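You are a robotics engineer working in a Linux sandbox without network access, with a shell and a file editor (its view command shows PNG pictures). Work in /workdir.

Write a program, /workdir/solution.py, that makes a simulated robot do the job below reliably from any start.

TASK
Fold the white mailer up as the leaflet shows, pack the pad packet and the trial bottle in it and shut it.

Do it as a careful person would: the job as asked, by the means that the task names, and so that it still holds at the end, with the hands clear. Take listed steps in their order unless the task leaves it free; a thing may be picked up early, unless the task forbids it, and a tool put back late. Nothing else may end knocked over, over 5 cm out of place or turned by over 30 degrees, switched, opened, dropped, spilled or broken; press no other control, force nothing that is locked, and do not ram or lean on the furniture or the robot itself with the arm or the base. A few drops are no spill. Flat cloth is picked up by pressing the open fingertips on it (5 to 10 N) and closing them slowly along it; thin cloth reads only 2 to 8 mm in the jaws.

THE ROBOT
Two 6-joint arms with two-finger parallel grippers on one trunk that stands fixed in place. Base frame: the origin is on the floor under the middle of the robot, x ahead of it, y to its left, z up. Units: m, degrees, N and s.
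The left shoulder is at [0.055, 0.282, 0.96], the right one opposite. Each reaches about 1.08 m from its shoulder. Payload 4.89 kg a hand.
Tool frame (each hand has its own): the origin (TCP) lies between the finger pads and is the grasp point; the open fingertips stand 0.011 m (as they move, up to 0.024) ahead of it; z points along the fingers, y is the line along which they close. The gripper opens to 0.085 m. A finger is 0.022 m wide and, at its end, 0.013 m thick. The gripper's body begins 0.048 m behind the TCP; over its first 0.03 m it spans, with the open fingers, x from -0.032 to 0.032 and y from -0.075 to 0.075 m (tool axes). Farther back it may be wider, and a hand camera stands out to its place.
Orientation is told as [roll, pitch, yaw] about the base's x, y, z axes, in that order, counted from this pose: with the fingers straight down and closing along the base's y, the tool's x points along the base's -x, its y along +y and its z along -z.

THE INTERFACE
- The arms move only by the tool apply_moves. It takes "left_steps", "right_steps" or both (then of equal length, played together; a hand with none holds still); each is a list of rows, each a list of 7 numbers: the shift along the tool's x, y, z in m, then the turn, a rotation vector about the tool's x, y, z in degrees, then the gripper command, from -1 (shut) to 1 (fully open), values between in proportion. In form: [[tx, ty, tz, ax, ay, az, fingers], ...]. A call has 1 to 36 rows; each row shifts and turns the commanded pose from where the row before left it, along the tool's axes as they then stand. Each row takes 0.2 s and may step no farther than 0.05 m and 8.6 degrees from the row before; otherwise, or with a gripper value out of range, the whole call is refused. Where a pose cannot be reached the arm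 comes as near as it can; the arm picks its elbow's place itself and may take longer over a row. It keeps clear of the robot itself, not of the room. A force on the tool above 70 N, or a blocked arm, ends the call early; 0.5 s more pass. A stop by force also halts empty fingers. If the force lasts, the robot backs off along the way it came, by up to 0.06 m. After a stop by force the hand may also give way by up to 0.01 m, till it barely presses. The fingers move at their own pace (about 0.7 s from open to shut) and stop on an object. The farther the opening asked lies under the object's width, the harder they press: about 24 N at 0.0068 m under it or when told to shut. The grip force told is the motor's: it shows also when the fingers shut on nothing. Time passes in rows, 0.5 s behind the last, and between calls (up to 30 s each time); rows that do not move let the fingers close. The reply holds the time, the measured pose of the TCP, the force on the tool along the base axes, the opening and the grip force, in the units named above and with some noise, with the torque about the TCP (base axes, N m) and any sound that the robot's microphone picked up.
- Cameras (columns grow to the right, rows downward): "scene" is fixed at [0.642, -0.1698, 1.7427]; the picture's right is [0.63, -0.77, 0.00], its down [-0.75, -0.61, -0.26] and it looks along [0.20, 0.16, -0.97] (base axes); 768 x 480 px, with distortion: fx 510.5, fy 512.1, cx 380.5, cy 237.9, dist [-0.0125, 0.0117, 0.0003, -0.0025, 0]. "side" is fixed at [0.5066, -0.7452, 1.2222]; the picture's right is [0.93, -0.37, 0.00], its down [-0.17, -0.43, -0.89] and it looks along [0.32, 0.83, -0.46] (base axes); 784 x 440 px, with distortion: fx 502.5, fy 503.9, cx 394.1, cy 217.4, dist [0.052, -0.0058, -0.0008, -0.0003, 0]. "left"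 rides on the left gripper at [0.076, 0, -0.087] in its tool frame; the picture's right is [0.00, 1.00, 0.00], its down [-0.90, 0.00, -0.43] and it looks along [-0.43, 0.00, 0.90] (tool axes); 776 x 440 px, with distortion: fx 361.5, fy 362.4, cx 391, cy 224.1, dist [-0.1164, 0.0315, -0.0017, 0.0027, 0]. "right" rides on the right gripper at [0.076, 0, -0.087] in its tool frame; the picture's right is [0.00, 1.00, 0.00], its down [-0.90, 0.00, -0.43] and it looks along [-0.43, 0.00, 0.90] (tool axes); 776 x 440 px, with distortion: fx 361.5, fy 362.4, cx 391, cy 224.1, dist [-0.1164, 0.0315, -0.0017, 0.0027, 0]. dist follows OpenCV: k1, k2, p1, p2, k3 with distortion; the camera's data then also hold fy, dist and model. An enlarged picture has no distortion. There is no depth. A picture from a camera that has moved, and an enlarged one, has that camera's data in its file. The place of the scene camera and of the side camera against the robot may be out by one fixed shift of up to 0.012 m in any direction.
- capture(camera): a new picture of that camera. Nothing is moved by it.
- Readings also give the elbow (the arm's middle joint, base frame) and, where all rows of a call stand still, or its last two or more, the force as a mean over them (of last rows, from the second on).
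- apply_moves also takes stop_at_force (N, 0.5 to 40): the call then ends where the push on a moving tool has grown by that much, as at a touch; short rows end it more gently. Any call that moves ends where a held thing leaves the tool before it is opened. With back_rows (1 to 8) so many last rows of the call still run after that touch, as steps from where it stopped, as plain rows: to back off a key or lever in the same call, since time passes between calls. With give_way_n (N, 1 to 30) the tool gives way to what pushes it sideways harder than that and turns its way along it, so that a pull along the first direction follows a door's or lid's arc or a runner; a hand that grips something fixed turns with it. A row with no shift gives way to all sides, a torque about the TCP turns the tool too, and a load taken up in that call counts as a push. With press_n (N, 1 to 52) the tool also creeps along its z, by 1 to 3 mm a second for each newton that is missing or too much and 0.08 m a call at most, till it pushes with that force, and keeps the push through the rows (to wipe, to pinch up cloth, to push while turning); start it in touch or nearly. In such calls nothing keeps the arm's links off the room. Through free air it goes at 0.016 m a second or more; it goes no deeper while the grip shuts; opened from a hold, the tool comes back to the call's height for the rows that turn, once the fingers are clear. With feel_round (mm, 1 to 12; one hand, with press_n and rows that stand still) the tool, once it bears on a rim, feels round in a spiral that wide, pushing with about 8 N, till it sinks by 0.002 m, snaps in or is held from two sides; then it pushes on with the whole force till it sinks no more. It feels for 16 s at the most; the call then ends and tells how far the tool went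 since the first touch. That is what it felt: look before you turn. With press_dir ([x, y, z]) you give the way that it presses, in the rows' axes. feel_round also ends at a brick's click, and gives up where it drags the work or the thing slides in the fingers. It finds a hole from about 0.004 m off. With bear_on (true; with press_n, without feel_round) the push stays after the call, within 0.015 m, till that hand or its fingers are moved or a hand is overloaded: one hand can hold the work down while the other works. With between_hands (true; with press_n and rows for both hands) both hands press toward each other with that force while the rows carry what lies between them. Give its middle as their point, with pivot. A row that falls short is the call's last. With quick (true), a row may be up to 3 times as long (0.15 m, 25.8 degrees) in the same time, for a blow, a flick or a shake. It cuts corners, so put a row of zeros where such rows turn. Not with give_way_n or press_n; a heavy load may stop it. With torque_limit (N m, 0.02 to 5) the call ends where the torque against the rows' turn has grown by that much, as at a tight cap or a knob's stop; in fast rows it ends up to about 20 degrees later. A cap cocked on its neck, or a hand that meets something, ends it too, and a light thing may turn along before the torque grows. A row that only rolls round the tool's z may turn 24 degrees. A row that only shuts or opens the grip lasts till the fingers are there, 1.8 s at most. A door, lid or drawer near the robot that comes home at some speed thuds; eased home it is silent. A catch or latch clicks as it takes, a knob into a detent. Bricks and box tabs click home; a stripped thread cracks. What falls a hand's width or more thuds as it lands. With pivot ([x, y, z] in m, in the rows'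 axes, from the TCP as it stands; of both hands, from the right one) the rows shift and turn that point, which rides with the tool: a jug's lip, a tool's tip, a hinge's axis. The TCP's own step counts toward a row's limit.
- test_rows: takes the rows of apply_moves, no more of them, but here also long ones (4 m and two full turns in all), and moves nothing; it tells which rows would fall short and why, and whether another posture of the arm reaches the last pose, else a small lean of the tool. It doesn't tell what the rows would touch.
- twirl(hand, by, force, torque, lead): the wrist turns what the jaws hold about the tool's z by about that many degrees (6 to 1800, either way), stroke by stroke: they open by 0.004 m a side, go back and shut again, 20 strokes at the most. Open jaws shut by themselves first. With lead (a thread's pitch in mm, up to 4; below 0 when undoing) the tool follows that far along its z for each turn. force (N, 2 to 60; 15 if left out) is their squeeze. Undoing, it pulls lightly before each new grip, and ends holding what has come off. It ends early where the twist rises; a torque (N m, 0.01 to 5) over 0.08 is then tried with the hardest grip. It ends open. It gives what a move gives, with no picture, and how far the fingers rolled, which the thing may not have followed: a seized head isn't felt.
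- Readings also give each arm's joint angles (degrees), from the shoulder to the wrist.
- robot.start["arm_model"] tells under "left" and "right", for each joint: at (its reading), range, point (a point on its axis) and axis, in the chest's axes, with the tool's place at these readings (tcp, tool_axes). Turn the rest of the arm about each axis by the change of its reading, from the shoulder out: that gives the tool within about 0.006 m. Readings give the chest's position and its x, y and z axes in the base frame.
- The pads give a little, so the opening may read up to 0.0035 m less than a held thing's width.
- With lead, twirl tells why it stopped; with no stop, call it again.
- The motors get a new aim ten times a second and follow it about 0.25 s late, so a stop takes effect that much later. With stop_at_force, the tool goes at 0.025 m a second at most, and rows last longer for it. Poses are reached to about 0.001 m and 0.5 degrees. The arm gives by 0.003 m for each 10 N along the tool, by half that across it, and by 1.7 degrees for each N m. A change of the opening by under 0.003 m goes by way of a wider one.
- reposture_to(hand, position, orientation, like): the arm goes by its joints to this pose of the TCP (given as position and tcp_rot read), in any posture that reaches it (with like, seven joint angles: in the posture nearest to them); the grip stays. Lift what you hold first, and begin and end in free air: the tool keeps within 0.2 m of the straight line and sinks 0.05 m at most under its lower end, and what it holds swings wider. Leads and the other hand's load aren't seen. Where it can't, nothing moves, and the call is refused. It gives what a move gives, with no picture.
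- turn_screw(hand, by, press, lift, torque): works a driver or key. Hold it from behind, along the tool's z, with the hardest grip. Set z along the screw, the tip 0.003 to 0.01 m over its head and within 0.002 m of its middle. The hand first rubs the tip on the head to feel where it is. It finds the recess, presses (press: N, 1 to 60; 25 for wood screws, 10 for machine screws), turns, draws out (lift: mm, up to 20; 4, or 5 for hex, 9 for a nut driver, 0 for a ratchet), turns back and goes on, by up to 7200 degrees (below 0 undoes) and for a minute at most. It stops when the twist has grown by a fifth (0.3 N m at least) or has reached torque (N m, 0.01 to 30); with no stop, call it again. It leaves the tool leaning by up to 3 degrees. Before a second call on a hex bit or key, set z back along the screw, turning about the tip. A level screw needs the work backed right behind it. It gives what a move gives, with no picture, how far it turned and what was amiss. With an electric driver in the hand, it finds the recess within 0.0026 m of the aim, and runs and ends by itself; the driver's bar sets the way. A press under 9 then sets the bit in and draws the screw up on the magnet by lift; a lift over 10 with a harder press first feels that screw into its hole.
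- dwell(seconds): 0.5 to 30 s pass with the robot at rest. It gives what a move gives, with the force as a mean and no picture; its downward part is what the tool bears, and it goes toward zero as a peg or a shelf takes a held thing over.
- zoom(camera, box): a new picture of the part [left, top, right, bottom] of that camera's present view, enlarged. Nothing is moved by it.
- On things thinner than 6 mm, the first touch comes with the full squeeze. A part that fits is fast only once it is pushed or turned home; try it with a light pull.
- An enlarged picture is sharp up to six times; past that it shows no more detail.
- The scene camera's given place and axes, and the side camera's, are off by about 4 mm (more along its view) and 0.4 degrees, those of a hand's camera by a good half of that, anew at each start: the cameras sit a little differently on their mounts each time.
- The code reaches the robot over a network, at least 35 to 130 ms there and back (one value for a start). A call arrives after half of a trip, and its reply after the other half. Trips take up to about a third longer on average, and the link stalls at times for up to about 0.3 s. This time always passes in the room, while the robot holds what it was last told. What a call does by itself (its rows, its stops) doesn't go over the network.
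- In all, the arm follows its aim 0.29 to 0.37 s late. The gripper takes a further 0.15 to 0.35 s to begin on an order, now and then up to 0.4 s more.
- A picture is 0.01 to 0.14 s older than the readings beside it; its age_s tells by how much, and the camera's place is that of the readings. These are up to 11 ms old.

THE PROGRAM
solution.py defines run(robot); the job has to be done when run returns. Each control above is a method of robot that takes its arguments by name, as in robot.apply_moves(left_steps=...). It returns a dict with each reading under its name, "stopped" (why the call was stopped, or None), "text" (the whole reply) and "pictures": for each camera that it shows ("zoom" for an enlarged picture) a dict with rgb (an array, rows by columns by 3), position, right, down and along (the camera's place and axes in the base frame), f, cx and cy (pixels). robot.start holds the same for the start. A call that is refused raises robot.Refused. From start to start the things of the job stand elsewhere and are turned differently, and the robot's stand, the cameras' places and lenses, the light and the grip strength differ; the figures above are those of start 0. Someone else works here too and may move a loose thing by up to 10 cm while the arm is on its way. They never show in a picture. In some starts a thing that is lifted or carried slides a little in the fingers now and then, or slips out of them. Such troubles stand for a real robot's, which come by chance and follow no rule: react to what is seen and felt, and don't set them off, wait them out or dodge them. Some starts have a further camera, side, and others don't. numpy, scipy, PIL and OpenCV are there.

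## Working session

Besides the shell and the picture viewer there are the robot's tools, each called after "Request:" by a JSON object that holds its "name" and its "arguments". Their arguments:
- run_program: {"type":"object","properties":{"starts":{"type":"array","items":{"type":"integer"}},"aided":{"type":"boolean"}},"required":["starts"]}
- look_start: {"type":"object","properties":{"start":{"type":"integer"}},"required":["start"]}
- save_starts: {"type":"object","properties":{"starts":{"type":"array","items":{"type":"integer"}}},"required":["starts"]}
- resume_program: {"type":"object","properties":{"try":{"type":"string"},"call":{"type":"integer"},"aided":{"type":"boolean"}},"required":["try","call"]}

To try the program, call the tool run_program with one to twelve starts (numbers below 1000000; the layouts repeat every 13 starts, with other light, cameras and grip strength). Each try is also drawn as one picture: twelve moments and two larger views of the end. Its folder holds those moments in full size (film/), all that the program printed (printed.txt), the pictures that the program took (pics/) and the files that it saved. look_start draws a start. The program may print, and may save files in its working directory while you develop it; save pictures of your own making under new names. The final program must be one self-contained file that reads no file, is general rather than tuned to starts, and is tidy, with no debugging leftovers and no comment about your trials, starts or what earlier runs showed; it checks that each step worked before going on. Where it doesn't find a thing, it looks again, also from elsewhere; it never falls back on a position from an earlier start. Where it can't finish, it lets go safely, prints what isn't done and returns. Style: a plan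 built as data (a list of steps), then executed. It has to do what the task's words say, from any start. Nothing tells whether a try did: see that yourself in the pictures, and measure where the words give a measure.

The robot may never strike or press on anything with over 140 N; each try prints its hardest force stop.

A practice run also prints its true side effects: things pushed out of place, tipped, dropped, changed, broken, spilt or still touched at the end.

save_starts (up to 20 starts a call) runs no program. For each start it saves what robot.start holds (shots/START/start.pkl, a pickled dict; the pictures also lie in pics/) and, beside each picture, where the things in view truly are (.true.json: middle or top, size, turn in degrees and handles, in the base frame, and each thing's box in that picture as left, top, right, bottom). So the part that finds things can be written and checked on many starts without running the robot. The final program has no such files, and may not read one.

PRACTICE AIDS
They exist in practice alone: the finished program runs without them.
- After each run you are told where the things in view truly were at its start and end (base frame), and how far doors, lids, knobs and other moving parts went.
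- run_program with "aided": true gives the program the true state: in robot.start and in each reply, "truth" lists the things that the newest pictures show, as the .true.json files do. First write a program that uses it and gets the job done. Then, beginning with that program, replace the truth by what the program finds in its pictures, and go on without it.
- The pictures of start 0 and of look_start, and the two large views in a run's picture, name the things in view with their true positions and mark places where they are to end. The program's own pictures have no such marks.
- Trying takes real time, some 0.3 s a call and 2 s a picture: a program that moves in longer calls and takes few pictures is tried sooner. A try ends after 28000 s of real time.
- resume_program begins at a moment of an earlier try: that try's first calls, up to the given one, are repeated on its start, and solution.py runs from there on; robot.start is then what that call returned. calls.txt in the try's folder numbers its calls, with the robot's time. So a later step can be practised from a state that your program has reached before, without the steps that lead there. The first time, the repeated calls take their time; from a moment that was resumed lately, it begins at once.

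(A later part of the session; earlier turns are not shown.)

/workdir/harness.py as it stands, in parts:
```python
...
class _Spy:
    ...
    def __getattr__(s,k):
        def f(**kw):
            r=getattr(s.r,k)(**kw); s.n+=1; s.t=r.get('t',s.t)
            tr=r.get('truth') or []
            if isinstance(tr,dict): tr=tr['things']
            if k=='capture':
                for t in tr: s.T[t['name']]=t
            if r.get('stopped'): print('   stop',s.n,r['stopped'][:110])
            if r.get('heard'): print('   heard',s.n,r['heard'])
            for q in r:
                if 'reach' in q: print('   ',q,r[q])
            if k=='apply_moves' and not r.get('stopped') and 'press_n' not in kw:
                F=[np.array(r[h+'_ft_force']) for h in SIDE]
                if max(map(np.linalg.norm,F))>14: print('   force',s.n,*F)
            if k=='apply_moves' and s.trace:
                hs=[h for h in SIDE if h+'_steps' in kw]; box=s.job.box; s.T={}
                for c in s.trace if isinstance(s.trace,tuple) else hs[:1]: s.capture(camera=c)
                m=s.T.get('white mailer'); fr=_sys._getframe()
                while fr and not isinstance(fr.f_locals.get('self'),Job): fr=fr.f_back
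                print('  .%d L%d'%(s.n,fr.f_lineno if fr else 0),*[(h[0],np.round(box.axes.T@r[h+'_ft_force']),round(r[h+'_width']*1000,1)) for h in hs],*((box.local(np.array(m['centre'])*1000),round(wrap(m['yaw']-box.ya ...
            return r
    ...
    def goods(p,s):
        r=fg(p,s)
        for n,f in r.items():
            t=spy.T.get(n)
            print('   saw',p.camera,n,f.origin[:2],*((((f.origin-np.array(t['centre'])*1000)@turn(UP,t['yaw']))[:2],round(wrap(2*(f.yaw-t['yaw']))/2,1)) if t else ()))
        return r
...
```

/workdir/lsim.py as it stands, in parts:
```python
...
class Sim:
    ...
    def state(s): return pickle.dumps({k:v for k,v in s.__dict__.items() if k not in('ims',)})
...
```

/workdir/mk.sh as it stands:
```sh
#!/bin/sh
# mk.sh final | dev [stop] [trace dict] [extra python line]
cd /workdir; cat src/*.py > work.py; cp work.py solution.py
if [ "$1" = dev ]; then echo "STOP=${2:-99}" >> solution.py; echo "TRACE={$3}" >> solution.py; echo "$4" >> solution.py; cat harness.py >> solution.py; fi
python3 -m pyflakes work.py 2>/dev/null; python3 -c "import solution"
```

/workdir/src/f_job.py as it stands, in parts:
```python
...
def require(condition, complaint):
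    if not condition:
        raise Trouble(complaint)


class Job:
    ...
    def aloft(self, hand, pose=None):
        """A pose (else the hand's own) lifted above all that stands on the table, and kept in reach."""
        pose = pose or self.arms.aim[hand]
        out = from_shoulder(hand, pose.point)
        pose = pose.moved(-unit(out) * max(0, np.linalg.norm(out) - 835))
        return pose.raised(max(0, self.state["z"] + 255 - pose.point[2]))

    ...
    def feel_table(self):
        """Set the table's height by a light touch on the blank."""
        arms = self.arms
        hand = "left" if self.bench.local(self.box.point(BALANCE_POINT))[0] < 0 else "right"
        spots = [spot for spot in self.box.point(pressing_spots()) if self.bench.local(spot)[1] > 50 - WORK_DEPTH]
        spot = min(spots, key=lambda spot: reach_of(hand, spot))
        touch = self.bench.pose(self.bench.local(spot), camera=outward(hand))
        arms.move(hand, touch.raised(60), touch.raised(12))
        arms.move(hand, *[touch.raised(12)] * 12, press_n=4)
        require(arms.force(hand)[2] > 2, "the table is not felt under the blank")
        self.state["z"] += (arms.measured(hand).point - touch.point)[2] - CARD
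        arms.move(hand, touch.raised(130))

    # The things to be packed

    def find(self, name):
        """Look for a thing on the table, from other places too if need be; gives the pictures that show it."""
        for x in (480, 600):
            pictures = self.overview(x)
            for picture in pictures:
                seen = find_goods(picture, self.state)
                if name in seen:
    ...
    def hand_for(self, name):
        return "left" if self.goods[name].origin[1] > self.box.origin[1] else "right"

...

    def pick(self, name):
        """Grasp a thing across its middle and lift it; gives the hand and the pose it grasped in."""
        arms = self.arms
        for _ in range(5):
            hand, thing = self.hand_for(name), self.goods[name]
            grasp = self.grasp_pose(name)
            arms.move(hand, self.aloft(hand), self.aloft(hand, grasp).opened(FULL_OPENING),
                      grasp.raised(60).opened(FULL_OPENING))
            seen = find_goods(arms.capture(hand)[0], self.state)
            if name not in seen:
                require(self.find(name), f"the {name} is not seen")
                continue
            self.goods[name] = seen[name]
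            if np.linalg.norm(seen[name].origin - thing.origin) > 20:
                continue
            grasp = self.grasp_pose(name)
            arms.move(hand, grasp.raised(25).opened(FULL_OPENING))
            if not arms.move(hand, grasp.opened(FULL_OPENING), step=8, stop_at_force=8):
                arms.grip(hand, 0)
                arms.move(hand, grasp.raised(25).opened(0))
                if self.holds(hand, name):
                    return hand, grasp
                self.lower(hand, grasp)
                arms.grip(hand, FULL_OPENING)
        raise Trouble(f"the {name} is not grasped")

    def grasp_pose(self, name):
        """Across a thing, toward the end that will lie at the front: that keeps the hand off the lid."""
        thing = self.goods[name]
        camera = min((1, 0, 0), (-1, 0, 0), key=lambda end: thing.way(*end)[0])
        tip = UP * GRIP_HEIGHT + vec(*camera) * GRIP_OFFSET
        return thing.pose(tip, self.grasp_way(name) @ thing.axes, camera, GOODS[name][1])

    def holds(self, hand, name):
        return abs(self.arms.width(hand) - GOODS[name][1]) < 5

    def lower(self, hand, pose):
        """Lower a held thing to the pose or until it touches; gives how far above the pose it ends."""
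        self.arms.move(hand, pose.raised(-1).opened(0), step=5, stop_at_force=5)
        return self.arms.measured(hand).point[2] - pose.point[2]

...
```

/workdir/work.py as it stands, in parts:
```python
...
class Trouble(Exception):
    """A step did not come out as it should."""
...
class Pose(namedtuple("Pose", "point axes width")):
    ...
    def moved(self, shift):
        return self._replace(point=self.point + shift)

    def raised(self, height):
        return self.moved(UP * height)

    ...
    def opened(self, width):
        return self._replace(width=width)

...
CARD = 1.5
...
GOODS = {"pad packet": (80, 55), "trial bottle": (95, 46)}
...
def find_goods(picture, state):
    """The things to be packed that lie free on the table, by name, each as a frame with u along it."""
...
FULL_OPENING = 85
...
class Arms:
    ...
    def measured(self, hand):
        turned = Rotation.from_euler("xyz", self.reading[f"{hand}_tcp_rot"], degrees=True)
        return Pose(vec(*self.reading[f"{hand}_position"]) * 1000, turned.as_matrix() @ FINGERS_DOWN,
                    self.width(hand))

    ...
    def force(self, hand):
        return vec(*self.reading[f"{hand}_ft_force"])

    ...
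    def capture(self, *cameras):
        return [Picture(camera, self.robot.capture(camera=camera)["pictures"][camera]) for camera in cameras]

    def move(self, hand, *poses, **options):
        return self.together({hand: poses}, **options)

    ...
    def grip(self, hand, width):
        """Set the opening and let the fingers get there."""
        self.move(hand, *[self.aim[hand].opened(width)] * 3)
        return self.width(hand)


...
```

Request:
{"name": "run_program", "arguments": {"starts": [1007,228,216,233,245,250,252,212], "aided": true}}

```text
start 1007: the program ran to its end; ended at 641 s after 351 calls; force stops 0; side effects: none; picture: runs/066_start1007/film.png
truly, at the start (base frame, m): white mailer middle [0.787, 0.079, 0.741], turned -67.0 degrees; pad packet middle [0.725, 0.424, 0.749], turned 166.0 degrees; white mailer inside top [0.791, 0.08, 0.742], turned -67.0 degrees; trial bottle middle [0.794, -0.194, 0.75], turned -30.0 degrees; white mailer left inner wall middle [0.714, 0.25, 0.741], turned to 0.0 degrees (shut 90.0, open 0.0); white mailer left wall top middle [0.727, 0.219, 0.741], turned to 0.0 degrees (shut 90.0, open 0.0); white mailer left outer wall middle [0.741, 0.187, 0.741], turned to -0.0 degrees (shut 90.0, open 0.0); white mailer left back ear middle [0.822, 0.21, 0.741], turned to 0.0 degrees (shut 90.0, open 0.0); white mailer left front ear middle [0.668, 0.144, 0.741], turned to -0.0 degrees (shut 90.0, open 0.0); white mailer left lid wing middle [0.904, 0.24, 0.741], turned to 0.0 degrees (shut 90.0, open 0.0); white mailer right front ear middle [0.753, -0.053, 0.741], turned to -0.0 degrees (shut 90.0, open 0.0); white mailer back wall middle [0.866, 0.113, 0.741], turned to -0.0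 degrees (shut 90.0, open 0.0); white mailer front wall middle [0.709, 0.045, 0.741], turned to 0.0 degrees (shut 90.0, open 0.0); white mailer lid middle [0.943, 0.146, 0.741], turned to -0.0 degrees (shut 90.0, open 0.0); white mailer right wall top middle [0.847, -0.061, 0.741], turned to 0.0 degrees (shut 90.0, open 0.0); white mailer right outer wall middle [0.834, -0.03, 0.741], turned to -0.0 degrees (shut 90.0, open 0.0)
truly, at the end (base frame, m): white mailer middle [0.682, 0.001, 0.741], turned -93.0 degrees; pad packet middle [0.687, 0.037, 0.751], turned 177.0 degrees; white mailer inside top [0.686, 0.001, 0.742], turned -93.0 degrees; trial bottle middle [0.681, -0.037, 0.752], turned -4.0 degrees
truly, parts that move: white mailer left inner wall turns from 90 (shut) to 0 (open) degrees: 0 at the start, 0 to 106 on the way, 91.4 at the end; white mailer left wall top turns from 90 (shut) to 0 (open) degrees: 0 at the start, 0 to 104 on the way, 88.3 at the end; white mailer left outer wall turns from 90 (shut) to 0 (open) degrees: -0 at the start, -0.3 to 90.4 on the way, 89.6 at the end; white mailer left back ear turns from 90 (shut) to 0 (open) degrees: 0 at the start, 0 to 161.7 on the way, 89.5 at the end; white mailer left front ear turns from 90 (shut) to 0 (open) degrees: -0 at the start, -0 to 164.2 on the way, 89.5 at the end; white mailer left lid wing turns from 90 (shut) to 0 (open) degrees: 0 at the start, 0 to 106.4 on the way, 88.7 at the end; white mailer right front ear turns from 90 (shut) to 0 (open) degrees: -0 at the start, -0 to 161.7 on the way, 89.5 at the end; white mailer back wall turns from 90 (shut) to 0 (open) degrees: -0 at the start, -0 to 145 on the way, 90.3 at the end
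END Bw=90 Fw=88 LBe=90 LFe=90 Liw=91 Llidwg=89 Low=90 Lwt=88 []

start 228: the program ran to its end; ended at 637 s after 358 calls; force stops 0; side effects: none; picture: runs/066_start228/film.png
truly, at the start (base frame, m): white mailer middle [0.73, -0.014, 0.741], turned -75.0 degrees; pad packet middle [0.825, 0.251, 0.749], turned -54.0 degrees; white mailer inside top [0.734, -0.013, 0.742], turned -75.0 degrees; trial bottle middle [0.737, -0.278, 0.75], turned 171.0 degrees; white mailer left inner wall middle [0.681, 0.165, 0.741], turned to 0.0 degrees (shut 90.0, open 0.0); white mailer right front ear middle [0.678, -0.139, 0.741], turned to -0.0 degrees (shut 90.0, open 0.0); white mailer front wall middle [0.648, -0.037, 0.741], turned to 0.0 degrees (shut 90.0, open 0.0); white mailer left wall top middle [0.69, 0.133, 0.741], turned to 0.0 degrees (shut 90.0, open 0.0); white mailer left outer wall middle [0.699, 0.1, 0.741], turned to -0.0 degrees (shut 90.0, open 0.0); white mailer left back ear middle [0.783, 0.112, 0.741], turned to 0.0 degrees (shut 90.0, open 0.0); white mailer right outer wall middle [0.762, -0.128, 0.741], turned to -0.0 degrees (shut 90.0, open 0.0); white mailer right wall top middle [0.771, -0.161, 0.741], turned to 0.0 degrees (shut 90.0, open 0.0); white mailer right inner wall middle [0.78, -0.193, 0.741], turned to 0.0 degrees (shut 90.0, open 0.0); white mailer left front ear middle [0.621, 0.067, 0.741], turned to -0.0 degrees (shut 90.0, open 0.0); white mailer left lid wing middle [0.868, 0.129, 0.741], turned to 0.0 degrees (shut 90.0, open 0.0)
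truly, at the end (base frame, m): white mailer middle [0.69, 0.01, 0.741], turned -94.0 degrees; pad packet middle [0.695, 0.046, 0.751], turned -2.0 degrees; white mailer inside top [0.694, 0.01, 0.742], turned -94.0 degrees; trial bottle middle [0.687, -0.031, 0.752], turned 176.0 degrees
truly, parts that move: white mailer left inner wall turns from 90 (shut) to 0 (open) degrees: 0 at the start, 0 to 105.6 on the way, 91.2 at the end; white mailer right front ear turns from 90 (shut) to 0 (open) degrees: -0 at the start, -0 to 163.8 on the way, 89.5 at the end; white mailer front wall turns from 90 (shut) to 0 (open) degrees: 0 at the start, -70.2 to 90 on the way, 87 at the end; white mailer left wall top turns from 90 (shut) to 0 (open) degrees: 0 at the start, 0 to 103.6 on the way, 88.4 at the end; white mailer left outer wall turns from 90 (shut) to 0 (open) degrees: -0 at the start, -0.1 to 90.4 on the way, 89.6 at the end; white mailer left back ear turns from 90 (shut) to 0 (open) degrees: 0 at the start, 0 to 161.8 on the way, 89.5 at the end; white mailer right outer wall turns from 90 (shut) to 0 (open) degrees: -0 at the start, -3.4 to 90.4 on the way, 89.6 at the end; white mailer right wall top turns from 90 (shut) to 0 (open) degrees: 0 at the start, 0 to 100.4 on the way, 88.8 at the end
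END Bw=90 Fw=87 LBe=90 LFe=90 Liw=91 Llidwg=89 Low=90 Lwt=88 []

start 216: the program ran to its end; ended at 759 s after 441 calls; force stops 0; side effects: none; picture: runs/066_start216/film.png
truly, at the start (base frame, m): white mailer middle [0.748, -0.065, 0.741], turned -50.0 degrees; pad packet middle [0.857, 0.282, 0.749], turned 23.0 degrees; white mailer inside top [0.751, -0.062, 0.742], turned -50.0 degrees; trial bottle middle [0.779, -0.39, 0.75], turned -33.0 degrees; white mailer right front ear middle [0.751, -0.2, 0.741], turned to -0.0 degrees (shut 90.0, open 0.0); white mailer front wall middle [0.682, -0.119, 0.741], turned to 0.0 degrees (shut 90.0, open 0.0); white mailer right wall top middle [0.845, -0.182, 0.741], turned to 0.0 degrees (shut 90.0, open 0.0); white mailer right inner wall middle [0.866, -0.208, 0.741], turned to 0.0 degrees (shut 90.0, open 0.0); white mailer right outer wall middle [0.823, -0.156, 0.741], turned to -0.0 degrees (shut 90.0, open 0.0); white mailer left front ear middle [0.615, -0.035, 0.741], turned to -0.0 degrees (shut 90.0, open 0.0); white mailer right back ear middle [0.881, -0.094, 0.741], turned to 0.0 degrees (shut 90.0, open 0.0); white mailer back wall middle [0.814, -0.01, 0.741], turned to -0.0 degrees (shut 90.0, open 0.0); white mailer left outer wall middle [0.673, 0.026, 0.741], turned to -0.0 degrees (shut 90.0, open 0.0)
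truly, at the end (base frame, m): white mailer middle [0.686, 0.0, 0.741], turned -92.0 degrees; pad packet middle [0.689, 0.037, 0.751], turned -1.0 degrees; white mailer inside top [0.69, 0.0, 0.742], turned -92.0 degrees; trial bottle middle [0.684, -0.039, 0.752], turned -4.0 degrees
truly, parts that move: white mailer right front ear turns from 90 (shut) to 0 (open) degrees: -0 at the start, -0 to 165.7 on the way, 89.5 at the end; white mailer front wall turns from 90 (shut) to 0 (open) degrees: 0 at the start, -59.9 to 90.1 on the way, 87 at the end; white mailer right wall top turns from 90 (shut) to 0 (open) degrees: 0 at the start, 0 to 103.9 on the way, 89.4 at the end; white mailer right inner wall turns from 90 (shut) to 0 (open) degrees: 0 at the start, 0 to 104.5 on the way, 89.9 at the end; white mailer right outer wall turns from 90 (shut) to 0 (open) degrees: -0 at the start, -3.9 to 90.4 on the way, 89.6 at the end; white mailer left front ear turns from 90 (shut) to 0 (open) degrees: -0 at the start, -0 to 161.6 on the way, 89.5 at the end; white mailer right back ear turns from 90 (shut) to 0 (open) degrees: 0 at the start, -1.6 to 161.8 on the way, 89.5 at the end; white mailer back wall turns from 90 (shut) to 0 (open) degrees: -0 at the start, -0 to 143.7 on the way, 90 at the end
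END Bw=90 Fw=87 LBe=90 LFe=90 Liw=91 Llidwg=89 Low=90 Lwt=89 []

start 233: the program ran to its end; ended at 763 s after 434 calls; force stops 0; side effects: none; picture: runs/066_start233/film.png
truly, at the start (base frame, m): white mailer middle [0.801, -0.044, 0.741], turned -2.0 degrees; pad packet middle [0.707, 0.445, 0.749], turned 67.0 degrees; white mailer inside top [0.801, -0.04, 0.742], turned -2.0 degrees; trial bottle middle [0.753, -0.217, 0.75], turned -82.0 degrees; white mailer left lid wing middle [0.707, 0.131, 0.741], turned to 0.0 degrees (shut 90.0, open 0.0); white mailer left front ear middle [0.691, -0.123, 0.741], turned to -0.0 degrees (shut 90.0, open 0.0); white mailer tuck flap middle [0.811, 0.207, 0.741], turned to -0.0 degrees (shut 90.0, open 0.0); white mailer left inner wall middle [0.615, -0.036, 0.741], turned to -0.0 degrees (shut 90.0, open 0.0); white mailer left wall top middle [0.649, -0.038, 0.741], turned to -0.0 degrees (shut 90.0, open 0.0); white mailer left outer wall middle [0.683, -0.039, 0.741], turned to -0.0 degrees (shut 90.0, open 0.0); white mailer lid middle [0.808, 0.126, 0.741], turned to -0.0 degrees (shut 90.0, open 0.0); white mailer left back ear middle [0.698, 0.044, 0.741], turned to 0.0 degrees (shut 90.0, open 0.0); white mailer front wall middle [0.797, -0.129, 0.741], turned to 0.0 degrees (shut 90.0, open 0.0); white mailer back wall middle [0.804, 0.041, 0.741], turned to -0.0 degrees (shut 90.0, open 0.0)
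truly, at the end (base frame, m): white mailer middle [0.686, -0.002, 0.741], turned -90.0 degrees; pad packet middle [0.688, 0.031, 0.751], turned 1.0 degrees; white mailer inside top [0.69, -0.002, 0.742], turned -90.0 degrees; trial bottle middle [0.685, -0.038, 0.752], turned -1.0 degrees
truly, parts that move: white mailer left lid wing turns from 90 (shut) to 0 (open) degrees: 0 at the start, 0 to 104.7 on the way, 88.7 at the end; white mailer left front ear turns from 90 (shut) to 0 (open) degrees: -0 at the start, -0 to 168 on the way, 89.5 at the end; white mailer tuck flap turns from 90 (shut) to 0 (open) degrees: -0 at the start, -0 to 116.1 on the way, 88.8 at the end; white mailer left inner wall turns from 90 (shut) to 0 (open) degrees: -0 at the start, -0 to 106.6 on the way, 92 at the end; white mailer left wall top turns from 90 (shut) to 0 (open) degrees: -0 at the start, -0 to 103.4 on the way, 87.7 at the end; white mailer left outer wall turns from 90 (shut) to 0 (open) degrees: -0 at the start, -0 to 90.4 on the way, 89.6 at the end; white mailer lid turns from 90 (shut) to 0 (open) degrees: -0 at the start, -0.6 to 90.6 on the way, 90.6 at the end; white mailer left back ear turns from 90 (shut) to 0 (open) degrees: 0 at the start, 0 to 158 on the way, 89.5 at the end
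END Bw=90 Fw=88 LBe=90 LFe=90 Liw=92 Llidwg=89 Low=90 Lwt=88 []

start 245: the program ran to its end; ended at 16 s after 15 calls; force stops 0; side effects: mailer left inner is still touched; picture: runs/066_start245/film.png
truly, at the start (base frame, m): white mailer middle [0.741, 0.019, 0.741], turned -62.0 degrees; pad packet middle [0.691, 0.314, 0.749], turned 68.0 degrees; white mailer inside top [0.745, 0.02, 0.742], turned -62.0 degrees; trial bottle middle [0.739, -0.337, 0.75], turned -176.0 degrees; white mailer left inner wall middle [0.653, 0.183, 0.741], turned to 0.0 degrees (shut 90.0, open 0.0); white mailer left wall top middle [0.669, 0.153, 0.741], turned to 0.0 degrees (shut 90.0, open 0.0); white mailer left outer wall middle [0.685, 0.123, 0.741], turned to -0.0 degrees (shut 90.0, open 0.0); white mailer left back ear middle [0.765, 0.152, 0.741], turned to 0.0 degrees (shut 90.0, open 0.0); white mailer right front ear middle [0.718, -0.115, 0.741], turned to -0.0 degrees (shut 90.0, open 0.0); white mailer left lid wing middle [0.844, 0.189, 0.741], turned to 0.0 degrees (shut 90.0, open 0.0); white mailer left front ear middle [0.617, 0.073, 0.741], turned to -0.0 degrees (shut 90.0, open 0.0); white mailer front wall middle [0.666, -0.022, 0.741], turned to 0.0 degrees (shut 90.0, open 0.0); white mailer right wall top middle [0.813, -0.116, 0.741], turned to 0.0 degrees (shut 90.0, open 0.0); white mailer right outer wall middle [0.797, -0.086, 0.741], turned to -0.0 degrees (shut 90.0, open 0.0); white mailer right inner wall middle [0.829, -0.146, 0.741], turned to 0.0 degrees (shut 90.0, open 0.0); white mailer back wall middle [0.817, 0.059, 0.741], turned to -0.0 degrees (shut 90.0, open 0.0)
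truly, at the end (base frame, m): white mailer middle [0.741, 0.019, 0.741], turned -62.0 degrees; pad packet middle [0.691, 0.314, 0.749], turned 68.0 degrees; white mailer inside top [0.745, 0.02, 0.742], turned -62.0 degrees; trial bottle middle [0.739, -0.337, 0.75], turned -176.0 degrees; white mailer left inner wall middle [0.653, 0.183, 0.741], turned to 0.0 degrees (shut 90.0, open 0.0); white mailer left wall top middle [0.669, 0.153, 0.741], turned to -0.0 degrees (shut 90.0, open 0.0); white mailer left outer wall middle [0.685, 0.123, 0.741], turned to -0.0 degrees (shut 90.0, open 0.0); white mailer left front ear middle [0.617, 0.073, 0.741], turned to -0.0 degrees (shut 90.0, open 0.0); white mailer left back ear middle [0.765, 0.152, 0.741], turned to -0.0 degrees (shut 90.0, open 0.0); white mailer front wall middle [0.666, -0.022, 0.741], turned to -0.0 degrees (shut 90.0, open 0.0); white mailer left lid wing middle [0.844, 0.189, 0.741], turned to -0.0 degrees (shut 90.0, open 0.0); white mailer back wall middle [0.817, 0.059, 0.741], turned to -0.0 degrees (shut 90.0, open 0.0); white mailer lid middle [0.891, 0.099, 0.741], turned to -0.0 degrees (shut 90.0, open 0.0); white mailer right front ear middle [0.718, -0.115, 0.741], turned to 0.0 degrees (shut 90.0, open 0.0); white mailer right outer wall middle [0.797, -0.086, 0.741], turned to 0.0 degrees (shut 90.0, open 0.0); white mailer right back ear middle [0.866, -0.036, 0.741], turned to 0.0 degrees (shut 90.0, open 0.0)
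truly, parts that move: white mailer left inner wall turns from 90 (shut) to 0 (open) degrees: 0 at the start, 0 to 0 on the way, 0 at the end; white mailer left wall top turns from 90 (shut) to 0 (open) degrees: 0 at the start, 0 to 0 on the way, -0 at the end; white mailer left outer wall turns from 90 (shut) to 0 (open) degrees: -0 at the start, -0 to -0 on the way, -0 at the end; white mailer left back ear turns from 90 (shut) to 0 (open) degrees: 0 at the start, 0 to 0 on the way, -0 at the end; white mailer right front ear turns from 90 (shut) to 0 (open) degrees: -0 at the start, -0 to -0 on the way, 0 at the end; white mailer left lid wing turns from 90 (shut) to 0 (open) degrees: 0 at the start, 0 to 0 on the way, -0 at the end; white mailer left front ear turns from 90 (shut) to 0 (open) degrees: -0 at the start, -0 to -0 on the way, -0 at the end; white mailer front wall turns from 90 (shut) to 0 (open) degrees: 0 at the start, 0 to 0 on the way, -0 at the end
FAILED Trouble('the table is not felt under the blank') [('c ['FAILED Trouble(\'the table is not felt under the blank\') [(\'calibrate\', \'self.feel_table()\'), (\'feel_table\', \'require(arms.force(hand)[2] > 2, "the tab']

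start 250: the program ran to its end; ended at 41 s after 36 calls; force stops 1, the hardest at 70 N; side effects: ml pads is still touched; picture: runs/066_start250/film.png
truly, at the start (base frame, m): white mailer middle [0.757, -0.059, 0.741], turned -69.0 degrees; pad packet middle [0.81, 0.25, 0.749], turned -168.0 degrees; white mailer inside top [0.76, -0.057, 0.742], turned -69.0 degrees; trial bottle middle [0.771, -0.324, 0.75], turned -167.0 degrees; white mailer right front ear middle [0.716, -0.189, 0.741], turned to -0.0 degrees (shut 90.0, open 0.0); white mailer right inner wall middle [0.823, -0.233, 0.741], turned to 0.0 degrees (shut 90.0, open 0.0); white mailer right wall top middle [0.811, -0.201, 0.741], turned to 0.0 degrees (shut 90.0, open 0.0); white mailer left inner wall middle [0.691, 0.115, 0.741], turned to 0.0 degrees (shut 90.0, open 0.0); white mailer right outer wall middle [0.798, -0.169, 0.741], turned to -0.0 degrees (shut 90.0, open 0.0); white mailer left wall top middle [0.703, 0.084, 0.741], turned to 0.0 degrees (shut 90.0, open 0.0); white mailer front wall middle [0.677, -0.089, 0.741], turned to 0.0 degrees (shut 90.0, open 0.0); white mailer left outer wall middle [0.715, 0.052, 0.741], turned to -0.0 degrees (shut 90.0, open 0.0); white mailer left back ear middle [0.797, 0.071, 0.741], turned to 0.0 degrees (shut 90.0, open 0.0); white mailer left lid wing middle [0.88, 0.097, 0.741], turned to 0.0 degrees (shut 90.0, open 0.0); white mailer right back ear middle [0.873, -0.129, 0.741], turned to 0.0 degrees (shut 90.0, open 0.0); white mailer left front ear middle [0.64, 0.012, 0.741], turned to -0.0 degrees (shut 90.0, open 0.0)
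truly, at the end (base frame, m): white mailer middle [0.757, -0.059, 0.741], turned -69.0 degrees; pad packet middle [0.83, 0.222, 0.749], turned -172.0 degrees; white mailer inside top [0.76, -0.057, 0.742], turned -69.0 degrees; trial bottle middle [0.771, -0.324, 0.75], turned -167.0 degrees; white mailer left inner wall middle [0.691, 0.115, 0.741], turned to -0.0 degrees (shut 90.0, open 0.0); white mailer left lid wing middle [0.88, 0.097, 0.741], turned to -0.0 degrees (shut 90.0, open 0.0); white mailer left back ear middle [0.797, 0.071, 0.741], turned to -0.0 degrees (shut 90.0, open 0.0); white mailer left wall top middle [0.703, 0.084, 0.741], turned to -0.0 degrees (shut 90.0, open 0.0); white mailer left outer wall middle [0.715, 0.052, 0.741], turned to -0.0 degrees (shut 90.0, open 0.0); white mailer lid middle [0.916, 0.001, 0.741], turned to 0.0 degrees (shut 90.0, open 0.0); white mailer back wall middle [0.837, -0.028, 0.741], turned to -0.0 degrees (shut 90.0, open 0.0); white mailer left front ear middle [0.64, 0.012, 0.741], turned to -0.0 degrees (shut 90.0, open 0.0); white mailer tuck flap middle [0.991, 0.03, 0.741], turned to -0.0 degrees (shut 90.0, open 0.0); white mailer front wall middle [0.677, -0.089, 0.741], turned to 0.0 degrees (shut 90.0, open 0.0); white mailer right lid wing middle [0.952, -0.093, 0.741], turned to 0.0 degrees (shut 90.0, open 0.0); white mailer right back ear middle [0.873, -0.129, 0.741], turned to 0.0 degrees (shut 90.0, open 0.0)
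truly, parts that move: white mailer right front ear turns from 90 (shut) to 0 (open) degrees: -0 at the start, -0 to -0 on the way, -0 at the end; white mailer right inner wall turns from 90 (shut) to 0 (open) degrees: 0 at the start, 0 to 0 on the way, -0 at the end; white mailer right wall top turns from 90 (shut) to 0 (open) degrees: 0 at the start, 0 to 0 on the way, -0 at the end; white mailer left inner wall turns from 90 (shut) to 0 (open) degrees: 0 at the start, 0 to 0 on the way, -0 at the end; white mailer right outer wall turns from 90 (shut) to 0 (open) degrees: -0 at the start, -0 to -0 on the way, 0 at the end; white mailer left wall top turns from 90 (shut) to 0 (open) degrees: 0 at the start, 0 to 0 on the way, -0 at the end; white mailer front wall turns from 90 (shut) to 0 (open) degrees: 0 at the start, 0 to 0 on the way, 0 at the end; white mailer left outer wall turns from 90 (shut) to 0 (open) degrees: -0 at the start, -0 to -0 on the way, -0 at the end
FAILED Trouble('a move was stopped: stopped in row 1 (left h ["FAILED Trouble('a move was stopped: stopped in row 1 (left hand): the force on the tool passed its limit at 70 N (the readings are from after the stop"]

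start 252: the program ran to its end; ended at 493 s after 285 calls; force stops 0; side effects: none; picture: runs/066_start252/film.png
truly, at the start (base frame, m): white mailer middle [0.802, -0.09, 0.741], turned 42.0 degrees; pad packet middle [0.775, 0.238, 0.749], turned -36.0 degrees; white mailer inside top [0.799, -0.087, 0.742], turned 42.0 degrees; trial bottle middle [0.985, -0.239, 0.75], turned -35.0 degrees; white mailer tuck flap middle [0.635, 0.098, 0.741], turned to -0.0 degrees (shut 90.0, open 0.0); white mailer left inner wall middle [0.663, -0.213, 0.741], turned to -0.0 degrees (shut 90.0, open 0.0); white mailer left wall top middle [0.688, -0.191, 0.741], turned to -0.0 degrees (shut 90.0, open 0.0); white mailer lid middle [0.689, 0.037, 0.741], turned to -0.0 degrees (shut 90.0, open 0.0); white mailer left lid wing middle [0.613, -0.03, 0.741], turned to 0.0 degrees (shut 90.0, open 0.0); white mailer left outer wall middle [0.714, -0.168, 0.741], turned to -0.0 degrees (shut 90.0, open 0.0); white mailer right lid wing middle [0.764, 0.105, 0.741], turned to 0.0 degrees (shut 90.0, open 0.0); white mailer left back ear middle [0.666, -0.098, 0.741], turned to 0.0 degrees (shut 90.0, open 0.0); white mailer left front ear middle [0.778, -0.223, 0.741], turned to -0.0 degrees (shut 90.0, open 0.0); white mailer back wall middle [0.745, -0.026, 0.741], turned to -0.0 degrees (shut 90.0, open 0.0); white mailer right back ear middle [0.826, 0.044, 0.741], turned to 0.0 degrees (shut 90.0, open 0.0)
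truly, at the end (base frame, m): white mailer middle [0.738, 0.001, 0.741], turned -90.0 degrees; pad packet middle [0.718, 0.078, 0.815], turned 3.0 degrees; white mailer inside top [0.742, 0.001, 0.742], turned -90.0 degrees; trial bottle middle [0.908, -0.38, 0.75], turned 0.0 degrees; white mailer tuck flap middle [0.791, 0.001, 0.939], turned to 0.8 degrees (shut 90.0, open 0.0); white mailer left lid wing middle [0.791, 0.103, 0.858], turned to 1.1 degrees (shut 90.0, open 0.0); white mailer lid middle [0.792, 0.001, 0.857], turned to 1.1 degrees (shut 90.0, open 0.0); white mailer right lid wing middle [0.792, -0.1, 0.858], turned to 1.1 degrees (shut 90.0, open 0.0); white mailer right wall top middle [0.738, -0.082, 0.805], turned to 89.2 degrees (shut 90.0, open 0.0); white mailer left wall top middle [0.738, 0.085, 0.805], turned to 88.8 degrees (shut 90.0, open 0.0); white mailer right front ear middle [0.708, -0.082, 0.772], turned to 89.5 degrees (shut 90.0, open 0.0); white mailer right outer wall middle [0.738, -0.085, 0.773], turned to 89.6 degrees (shut 90.0, open 0.0); white mailer right inner wall middle [0.738, -0.08, 0.774], turned to 91.2 degrees (shut 90.0, open 0.0); white mailer left inner wall middle [0.738, 0.082, 0.774], turned to 90.5 degrees (shut 90.0, open 0.0); white mailer left outer wall middle [0.738, 0.087, 0.773], turned to 89.6 degrees (shut 90.0, open 0.0); white mailer left front ear middle [0.707, 0.085, 0.772], turned to 89.5 degrees (shut 90.0, open 0.0)
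truly, parts that move: white mailer tuck flap turns from 90 (shut) to 0 (open) degrees: -0 at the start, -0 to 0.9 on the way, 0.8 at the end; white mailer left inner wall turns from 90 (shut) to 0 (open) degrees: -0 at the start, -0 to 105.2 on the way, 90.5 at the end; white mailer left wall top turns from 90 (shut) to 0 (open) degrees: -0 at the start, -0.1 to 101.5 on the way, 88.8 at the end; white mailer lid turns from 90 (shut) to 0 (open) degrees: -0 at the start, -0.8 to 10.2 on the way, 1.1 at the end; white mailer left lid wing turns from 90 (shut) to 0 (open) degrees: 0 at the start, 0 to 10 on the way, 1.1 at the end; white mailer left outer wall turns from 90 (shut) to 0 (open) degrees: -0 at the start, -0.2 to 90.4 on the way, 89.6 at the end; white mailer right lid wing turns from 90 (shut) to 0 (open) degrees: 0 at the start, 0 to 14.4 on the way, 1.1 at the end; white mailer left back ear turns from 90 (shut) to 0 (open) degrees: 0 at the start, 0 to 158.8 on the way, 89.5 at the end
Bw=89 Fw=89 LBe=90 LFe=90 Liw=90 Low=90 Lwt=89 RBe=90 RFe=90 ['FAILED Trouble(\'the pad packet is not seen\') [(\'pack\', \'require(attempt and filled, f"the {name} is not seen")\'), (\'require\', \'raise Trouble(complaint']

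start 212: the program ran to its end; ended at 735 s after 436 calls; force stops 0; side effects: none; picture: runs/066_start212/film.png
truly, at the start (base frame, m): white mailer middle [0.749, 0.106, 0.741], turned -92.0 degrees; pad packet middle [0.916, 0.352, 0.749], turned -1.0 degrees; white mailer inside top [0.753, 0.106, 0.742], turned -92.0 degrees; trial bottle middle [0.661, -0.228, 0.75], turned -73.0 degrees; white mailer right inner wall middle [0.743, -0.08, 0.741], turned to 0.0 degrees (shut 90.0, open 0.0); white mailer left front ear middle [0.668, 0.216, 0.741], turned to -0.0 degrees (shut 90.0, open 0.0); white mailer right front ear middle [0.662, 0.002, 0.741], turned to -0.0 degrees (shut 90.0, open 0.0); white mailer right wall top middle [0.744, -0.046, 0.741], turned to 0.0 degrees (shut 90.0, open 0.0); white mailer right outer wall middle [0.745, -0.012, 0.741], turned to -0.0 degrees (shut 90.0, open 0.0); white mailer left inner wall middle [0.755, 0.292, 0.741], turned to 0.0 degrees (shut 90.0, open 0.0); white mailer left wall top middle [0.754, 0.259, 0.741], turned to 0.0 degrees (shut 90.0, open 0.0); white mailer left outer wall middle [0.753, 0.224, 0.741], turned to -0.0 degrees (shut 90.0, open 0.0); white mailer front wall middle [0.664, 0.109, 0.741], turned to 0.0 degrees (shut 90.0, open 0.0); white mailer right back ear middle [0.829, -0.003, 0.741], turned to 0.0 degrees (shut 90.0, open 0.0); white mailer left back ear middle [0.836, 0.211, 0.741], turned to 0.0 degrees (shut 90.0, open 0.0); white mailer back wall middle [0.834, 0.104, 0.741], turned to -0.0 degrees (shut 90.0, open 0.0)
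truly, at the end (base frame, m): white mailer middle [0.68, 0.0, 0.741], turned -92.0 degrees; pad packet middle [0.685, 0.036, 0.751], turned -1.0 degrees; white mailer inside top [0.684, 0.0, 0.742], turned -92.0 degrees; trial bottle middle [0.678, -0.035, 0.752], turned -1.0 degrees
truly, parts that move: white mailer right inner wall turns from 90 (shut) to 0 (open) degrees: 0 at the start, 0 to 107.6 on the way, 91.1 at the end; white mailer left front ear turns from 90 (shut) to 0 (open) degrees: -0 at the start, -0 to 160.3 on the way, 89.5 at the end; white mailer right front ear turns from 90 (shut) to 0 (open) degrees: -0 at the start, -0 to 165.2 on the way, 89.5 at the end; white mailer right wall top turns from 90 (shut) to 0 (open) degrees: 0 at the start, 0 to 103.7 on the way, 88.2 at the end; white mailer right outer wall turns from 90 (shut) to 0 (open) degrees: -0 at the start, -3.9 to 90.4 on the way, 89.6 at the end; white mailer left inner wall turns from 90 (shut) to 0 (open) degrees: 0 at the start, 0 to 105.8 on the way, 90.4 at the end; white mailer left wall top turns from 90 (shut) to 0 (open) degrees: 0 at the start, 0 to 103.2 on the way, 89.3 at the end; white mailer left outer wall turns from 90 (shut) to 0 (open) degrees: -0 at the start, -0 to 90.4 on the way, 89.6 at the end
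END Bw=90 Fw=88 LBe=90 LFe=90 Liw=90 Llidwg=89 Low=90 Lwt=89 []
```

```bash
cd /workdir; python3 sum.py 66; cat runs/066_start245/log.txt | cut -c1-220; sed -n '/^== 2 /,$p' runs/066_start250/log.txt | cut -c1-330; grep -h -E "ends|DROP" runs/066_*/log.txt | cut -c1-150; grep -h detail runs/066_start1007/log.txt | tr '\n' ' '
```

```text
start1007 looks 120031110211120331120120000011100 3:touch 4:F13 5:F14,F14 13:q0.41[2 0 0] 15:touch 16:touch 27:F15
start212 looks 120031110211120371120120000011100 3:touch 4:F14 5:F16,F15,F15 15:touch 16:touch
start216 looks 120031110211120751120120000011100 2:touch 15:touch 16:left,touch 27:F16
start228 looks 120021110211120331120120000011100 2:touch 3:touch 5:F15,F16,F15 15:touch 16:touch
start233 looks 120041110211120371120120000011100 3:touch 4:F13 5:F15,F17 15:touch 16:touch 27:F14
start245 looks 110000000000000000000000000000000 1:FAILED Trouble('the table is not felt under the blank') [('calibrate' 'self.feel_table()'
start250 looks 120000000000000000000000000000000 2:33 stopped in row 1 (left hand): the force on the to,FAILED Trouble('a move was stopped: stopped in row 1 (left hand): the force on the tool pa
start252 looks 120041110211120500000000000000000 2:left,touch 5:F16,F15 15:FAILED Trouble('the pad packet is not seen') [('pack' 'require(attempt and filled f"the 
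== 0 find the blank and the table's edge  call 1 t=1.1 real=1 drift [-0.2  0.2 -0.1] [0.2 0.2 0.1] w 85.4 85.1
   fit #5 q=0.02 [  0.1   2.8 740.4   0.8] {} err [-741.    -5.4   62.8] tilt 0 | 
   fit #5 q=0.76 [738.1  18.5 744.1 -61.9] {} err [-0.9 -2.7  0.1] tilt 0 | 
== 1 calibrate the cameras  call 6 t=6.4 real=16 drift [ 0.8  0.4 -0.2] [ 0.5  0.7 -1.8] w 85.4 85.1
   fit #10 q=0.88 [740.8  18.6 744.8 -61.9] {} err [ 0.3 -0.4  0.1] tilt 0 | 
FAILED Trouble('the table is not felt under the blank') [('calibrate', 'self.feel_table()'), ('feel_table', 'require(arms.force(hand)[2] > 2, "the table is not felt under the blan'), ('require', 'raise Trouble(complaint)

== 2 put the pad packet out of the way  call 24 t=29.1 real=82 drift [-0.7 -1.8 -1. ] [-0.   0.5  0.8] w 85.3 85.1
   saw scene pad packet [811.3 248.2] [-0.9  2.1] 0.5
   saw scene trial bottle [ 769.6 -324.3] [ 1.4 -0. ] -0.0
   saw left pad packet [810.2 248.5] [0.1 1.5] 0.5
   stop 33 stopped in row 1 (left hand): the force on the tool passed its limit at 70 N (the readings are from after the 
FAILED Trouble('a move was stopped: stopped in row 1 (left hand): the force on the tool passed its limit at 70 N (the readings are from after the stop); the commanded pose is now the measured one') [('put_aside', 'hand, grasp = self.pick(name)'), ('pick', 'arms.grip(hand, 0)'), ('grip', 'self.move(hand, *[self.aim[hand].opened(w

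   ends [25.5, 55.0] ('pad packet', array([-14.6,  -0.2,  20.8]), 9, -90)
   ends [34.0, 60.5] ('trial bottle', array([-13.4,   0.5,  22. ]), 9, 90)
   ends [26.5, 54.0] ('pad packet', array([-14.8,  -0.5,  22. ]), 9, 90)
   ends [26.5, 69.5] ('trial bottle', array([-20.4,  -0.3,  21.1]), 9, 89)
   DROP [97, 'bottle']
   ends [28.5, 66.0] ('trial bottle', array([-19.2,  -0.2,  22.2]), 171, 89)
   ends [25.5, 53.0] ('pad packet', array([-16.3,  -0.6,  23.3]), 9, 90)
   DROP [150, 'packet']
   ends [25.0, 55.0] ('pad packet', array([-15.9,  -0.3,  21.5]), 9, 90)
   ends [34.5, 60.0] ('trial bottle', array([-12.5,   0.3,  23. ]), 9, 89)
   ends [33.5, 61.5] ('trial bottle', array([-14.3,   0. ,  22.3]), 9, 90)
   ends [24.0, 57.0] ('pad packet', array([-18.8,  -0.7,  21.4]), 9, 89)
   ends [33.0, 62.0] ('trial bottle', array([-15.5,   0.4,  22.1]), 9, -90)
   ends [26.0, 54.5] ('pad packet', array([-16.2,   0.1,  20.7]), 9, 90)
   ends [33.0, 62.5] ('trial bottle', array([-15.2,   0.4,  21.5]), 9, 90)
   DROP [125, 'bottle']
   ends [33.0, 61.0] ('trial bottle', array([-15.8,  -0.6,  22.6]), 9, 90)
   ends [27.0, 54.5] ('pad packet', array([-14.7,  -0.3,  21.3]), 9, 88)
   DROP [72, 'packet']
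   detail 0.020 right    detail 0.029 left    detail 0.022 right    detail 0.057 left    detail 0.020 right    detail 0.048 left    detail 0.160 right    detail 0.064 left 
```

```bash
cd /workdir; python3 - <<'E'
p='src/f_job.py'; s=open(p).read()
old=s[s.index('        arms.move(hand, *[touch.raised(12)] * 12, press_n=4)'):s.index('    # The things to be packed')]
new='''        for _ in range(4):
            arms.move(hand, *[arms.aim[hand]] * 12, press_n=5)
            if arms.force(hand)[2] > 2:
                self.state["z"] += (arms.measured(hand).point - touch.point)[2] - CARD
                arms.move(hand, touch.raised(130))
                return
        raise Trouble("the table is not felt under the blank")

'''
s=s.replace(old,new)
old=s[s.index('    def pick(self, name):'):s.index('    def grasp_pose(self, name):')]
new='''    def pick(self, name):
        """Grasp a thing across its middle and lift it; gives the hand and the pose it grasped in.
        The fingers open only a little wider than the thing: then their tips stand below its top
        before they close, and feel it if it has moved."""
        arms, opening = self.arms, GOODS[name][1] + 15
        for _ in range(6):
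            hand, thing = self.hand_for(name), self.goods[name]
            grasp = self.grasp_pose(name)
            arms.move(hand, self.aloft(hand), self.aloft(hand, grasp).opened(FULL_OPENING),
                      grasp.raised(60).opened(FULL_OPENING))
            seen = find_goods(arms.capture(hand)[0], self.state)
            if name not in seen:
                require(self.find(name), f"the {name} is not seen")
                continue
            self.goods[name] = seen[name]
            if np.linalg.norm(seen[name].origin - thing.origin) > 20:
                continue
            grasp = self.grasp_pose(name)
            arms.move(hand, grasp.raised(20).opened(opening), step=15)
            blocked = arms.move(hand, grasp.opened(opening), step=3, stop_at_force=5)
            if not blocked and arms.force(hand)[2] < 4:
                arms.grip(hand, 0)
                arms.move(hand, grasp.raised(25).opened(0))
                if self.holds(hand, name):
                    return hand, grasp
                self.lower(hand, grasp)
                arms.grip(hand, opening)
        raise Trouble(f"the {name} is not grasped")

'''
s=s.replace(old,new)
open(p,'w').write(s)
p='harness.py'; s=open(p).read()
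s=s.replace("            if k=='apply_moves' and s.trace:","            if 'press_n' in kw: print('   press',r['left_ft_force'],r['right_ft_force'])\n            if k=='apply_moves' and s.trace:")
open(p,'w').write(s)
E
./mk.sh dev; rm -rf runs/060* runs/061* fits/*
```

```text
(no output)
```

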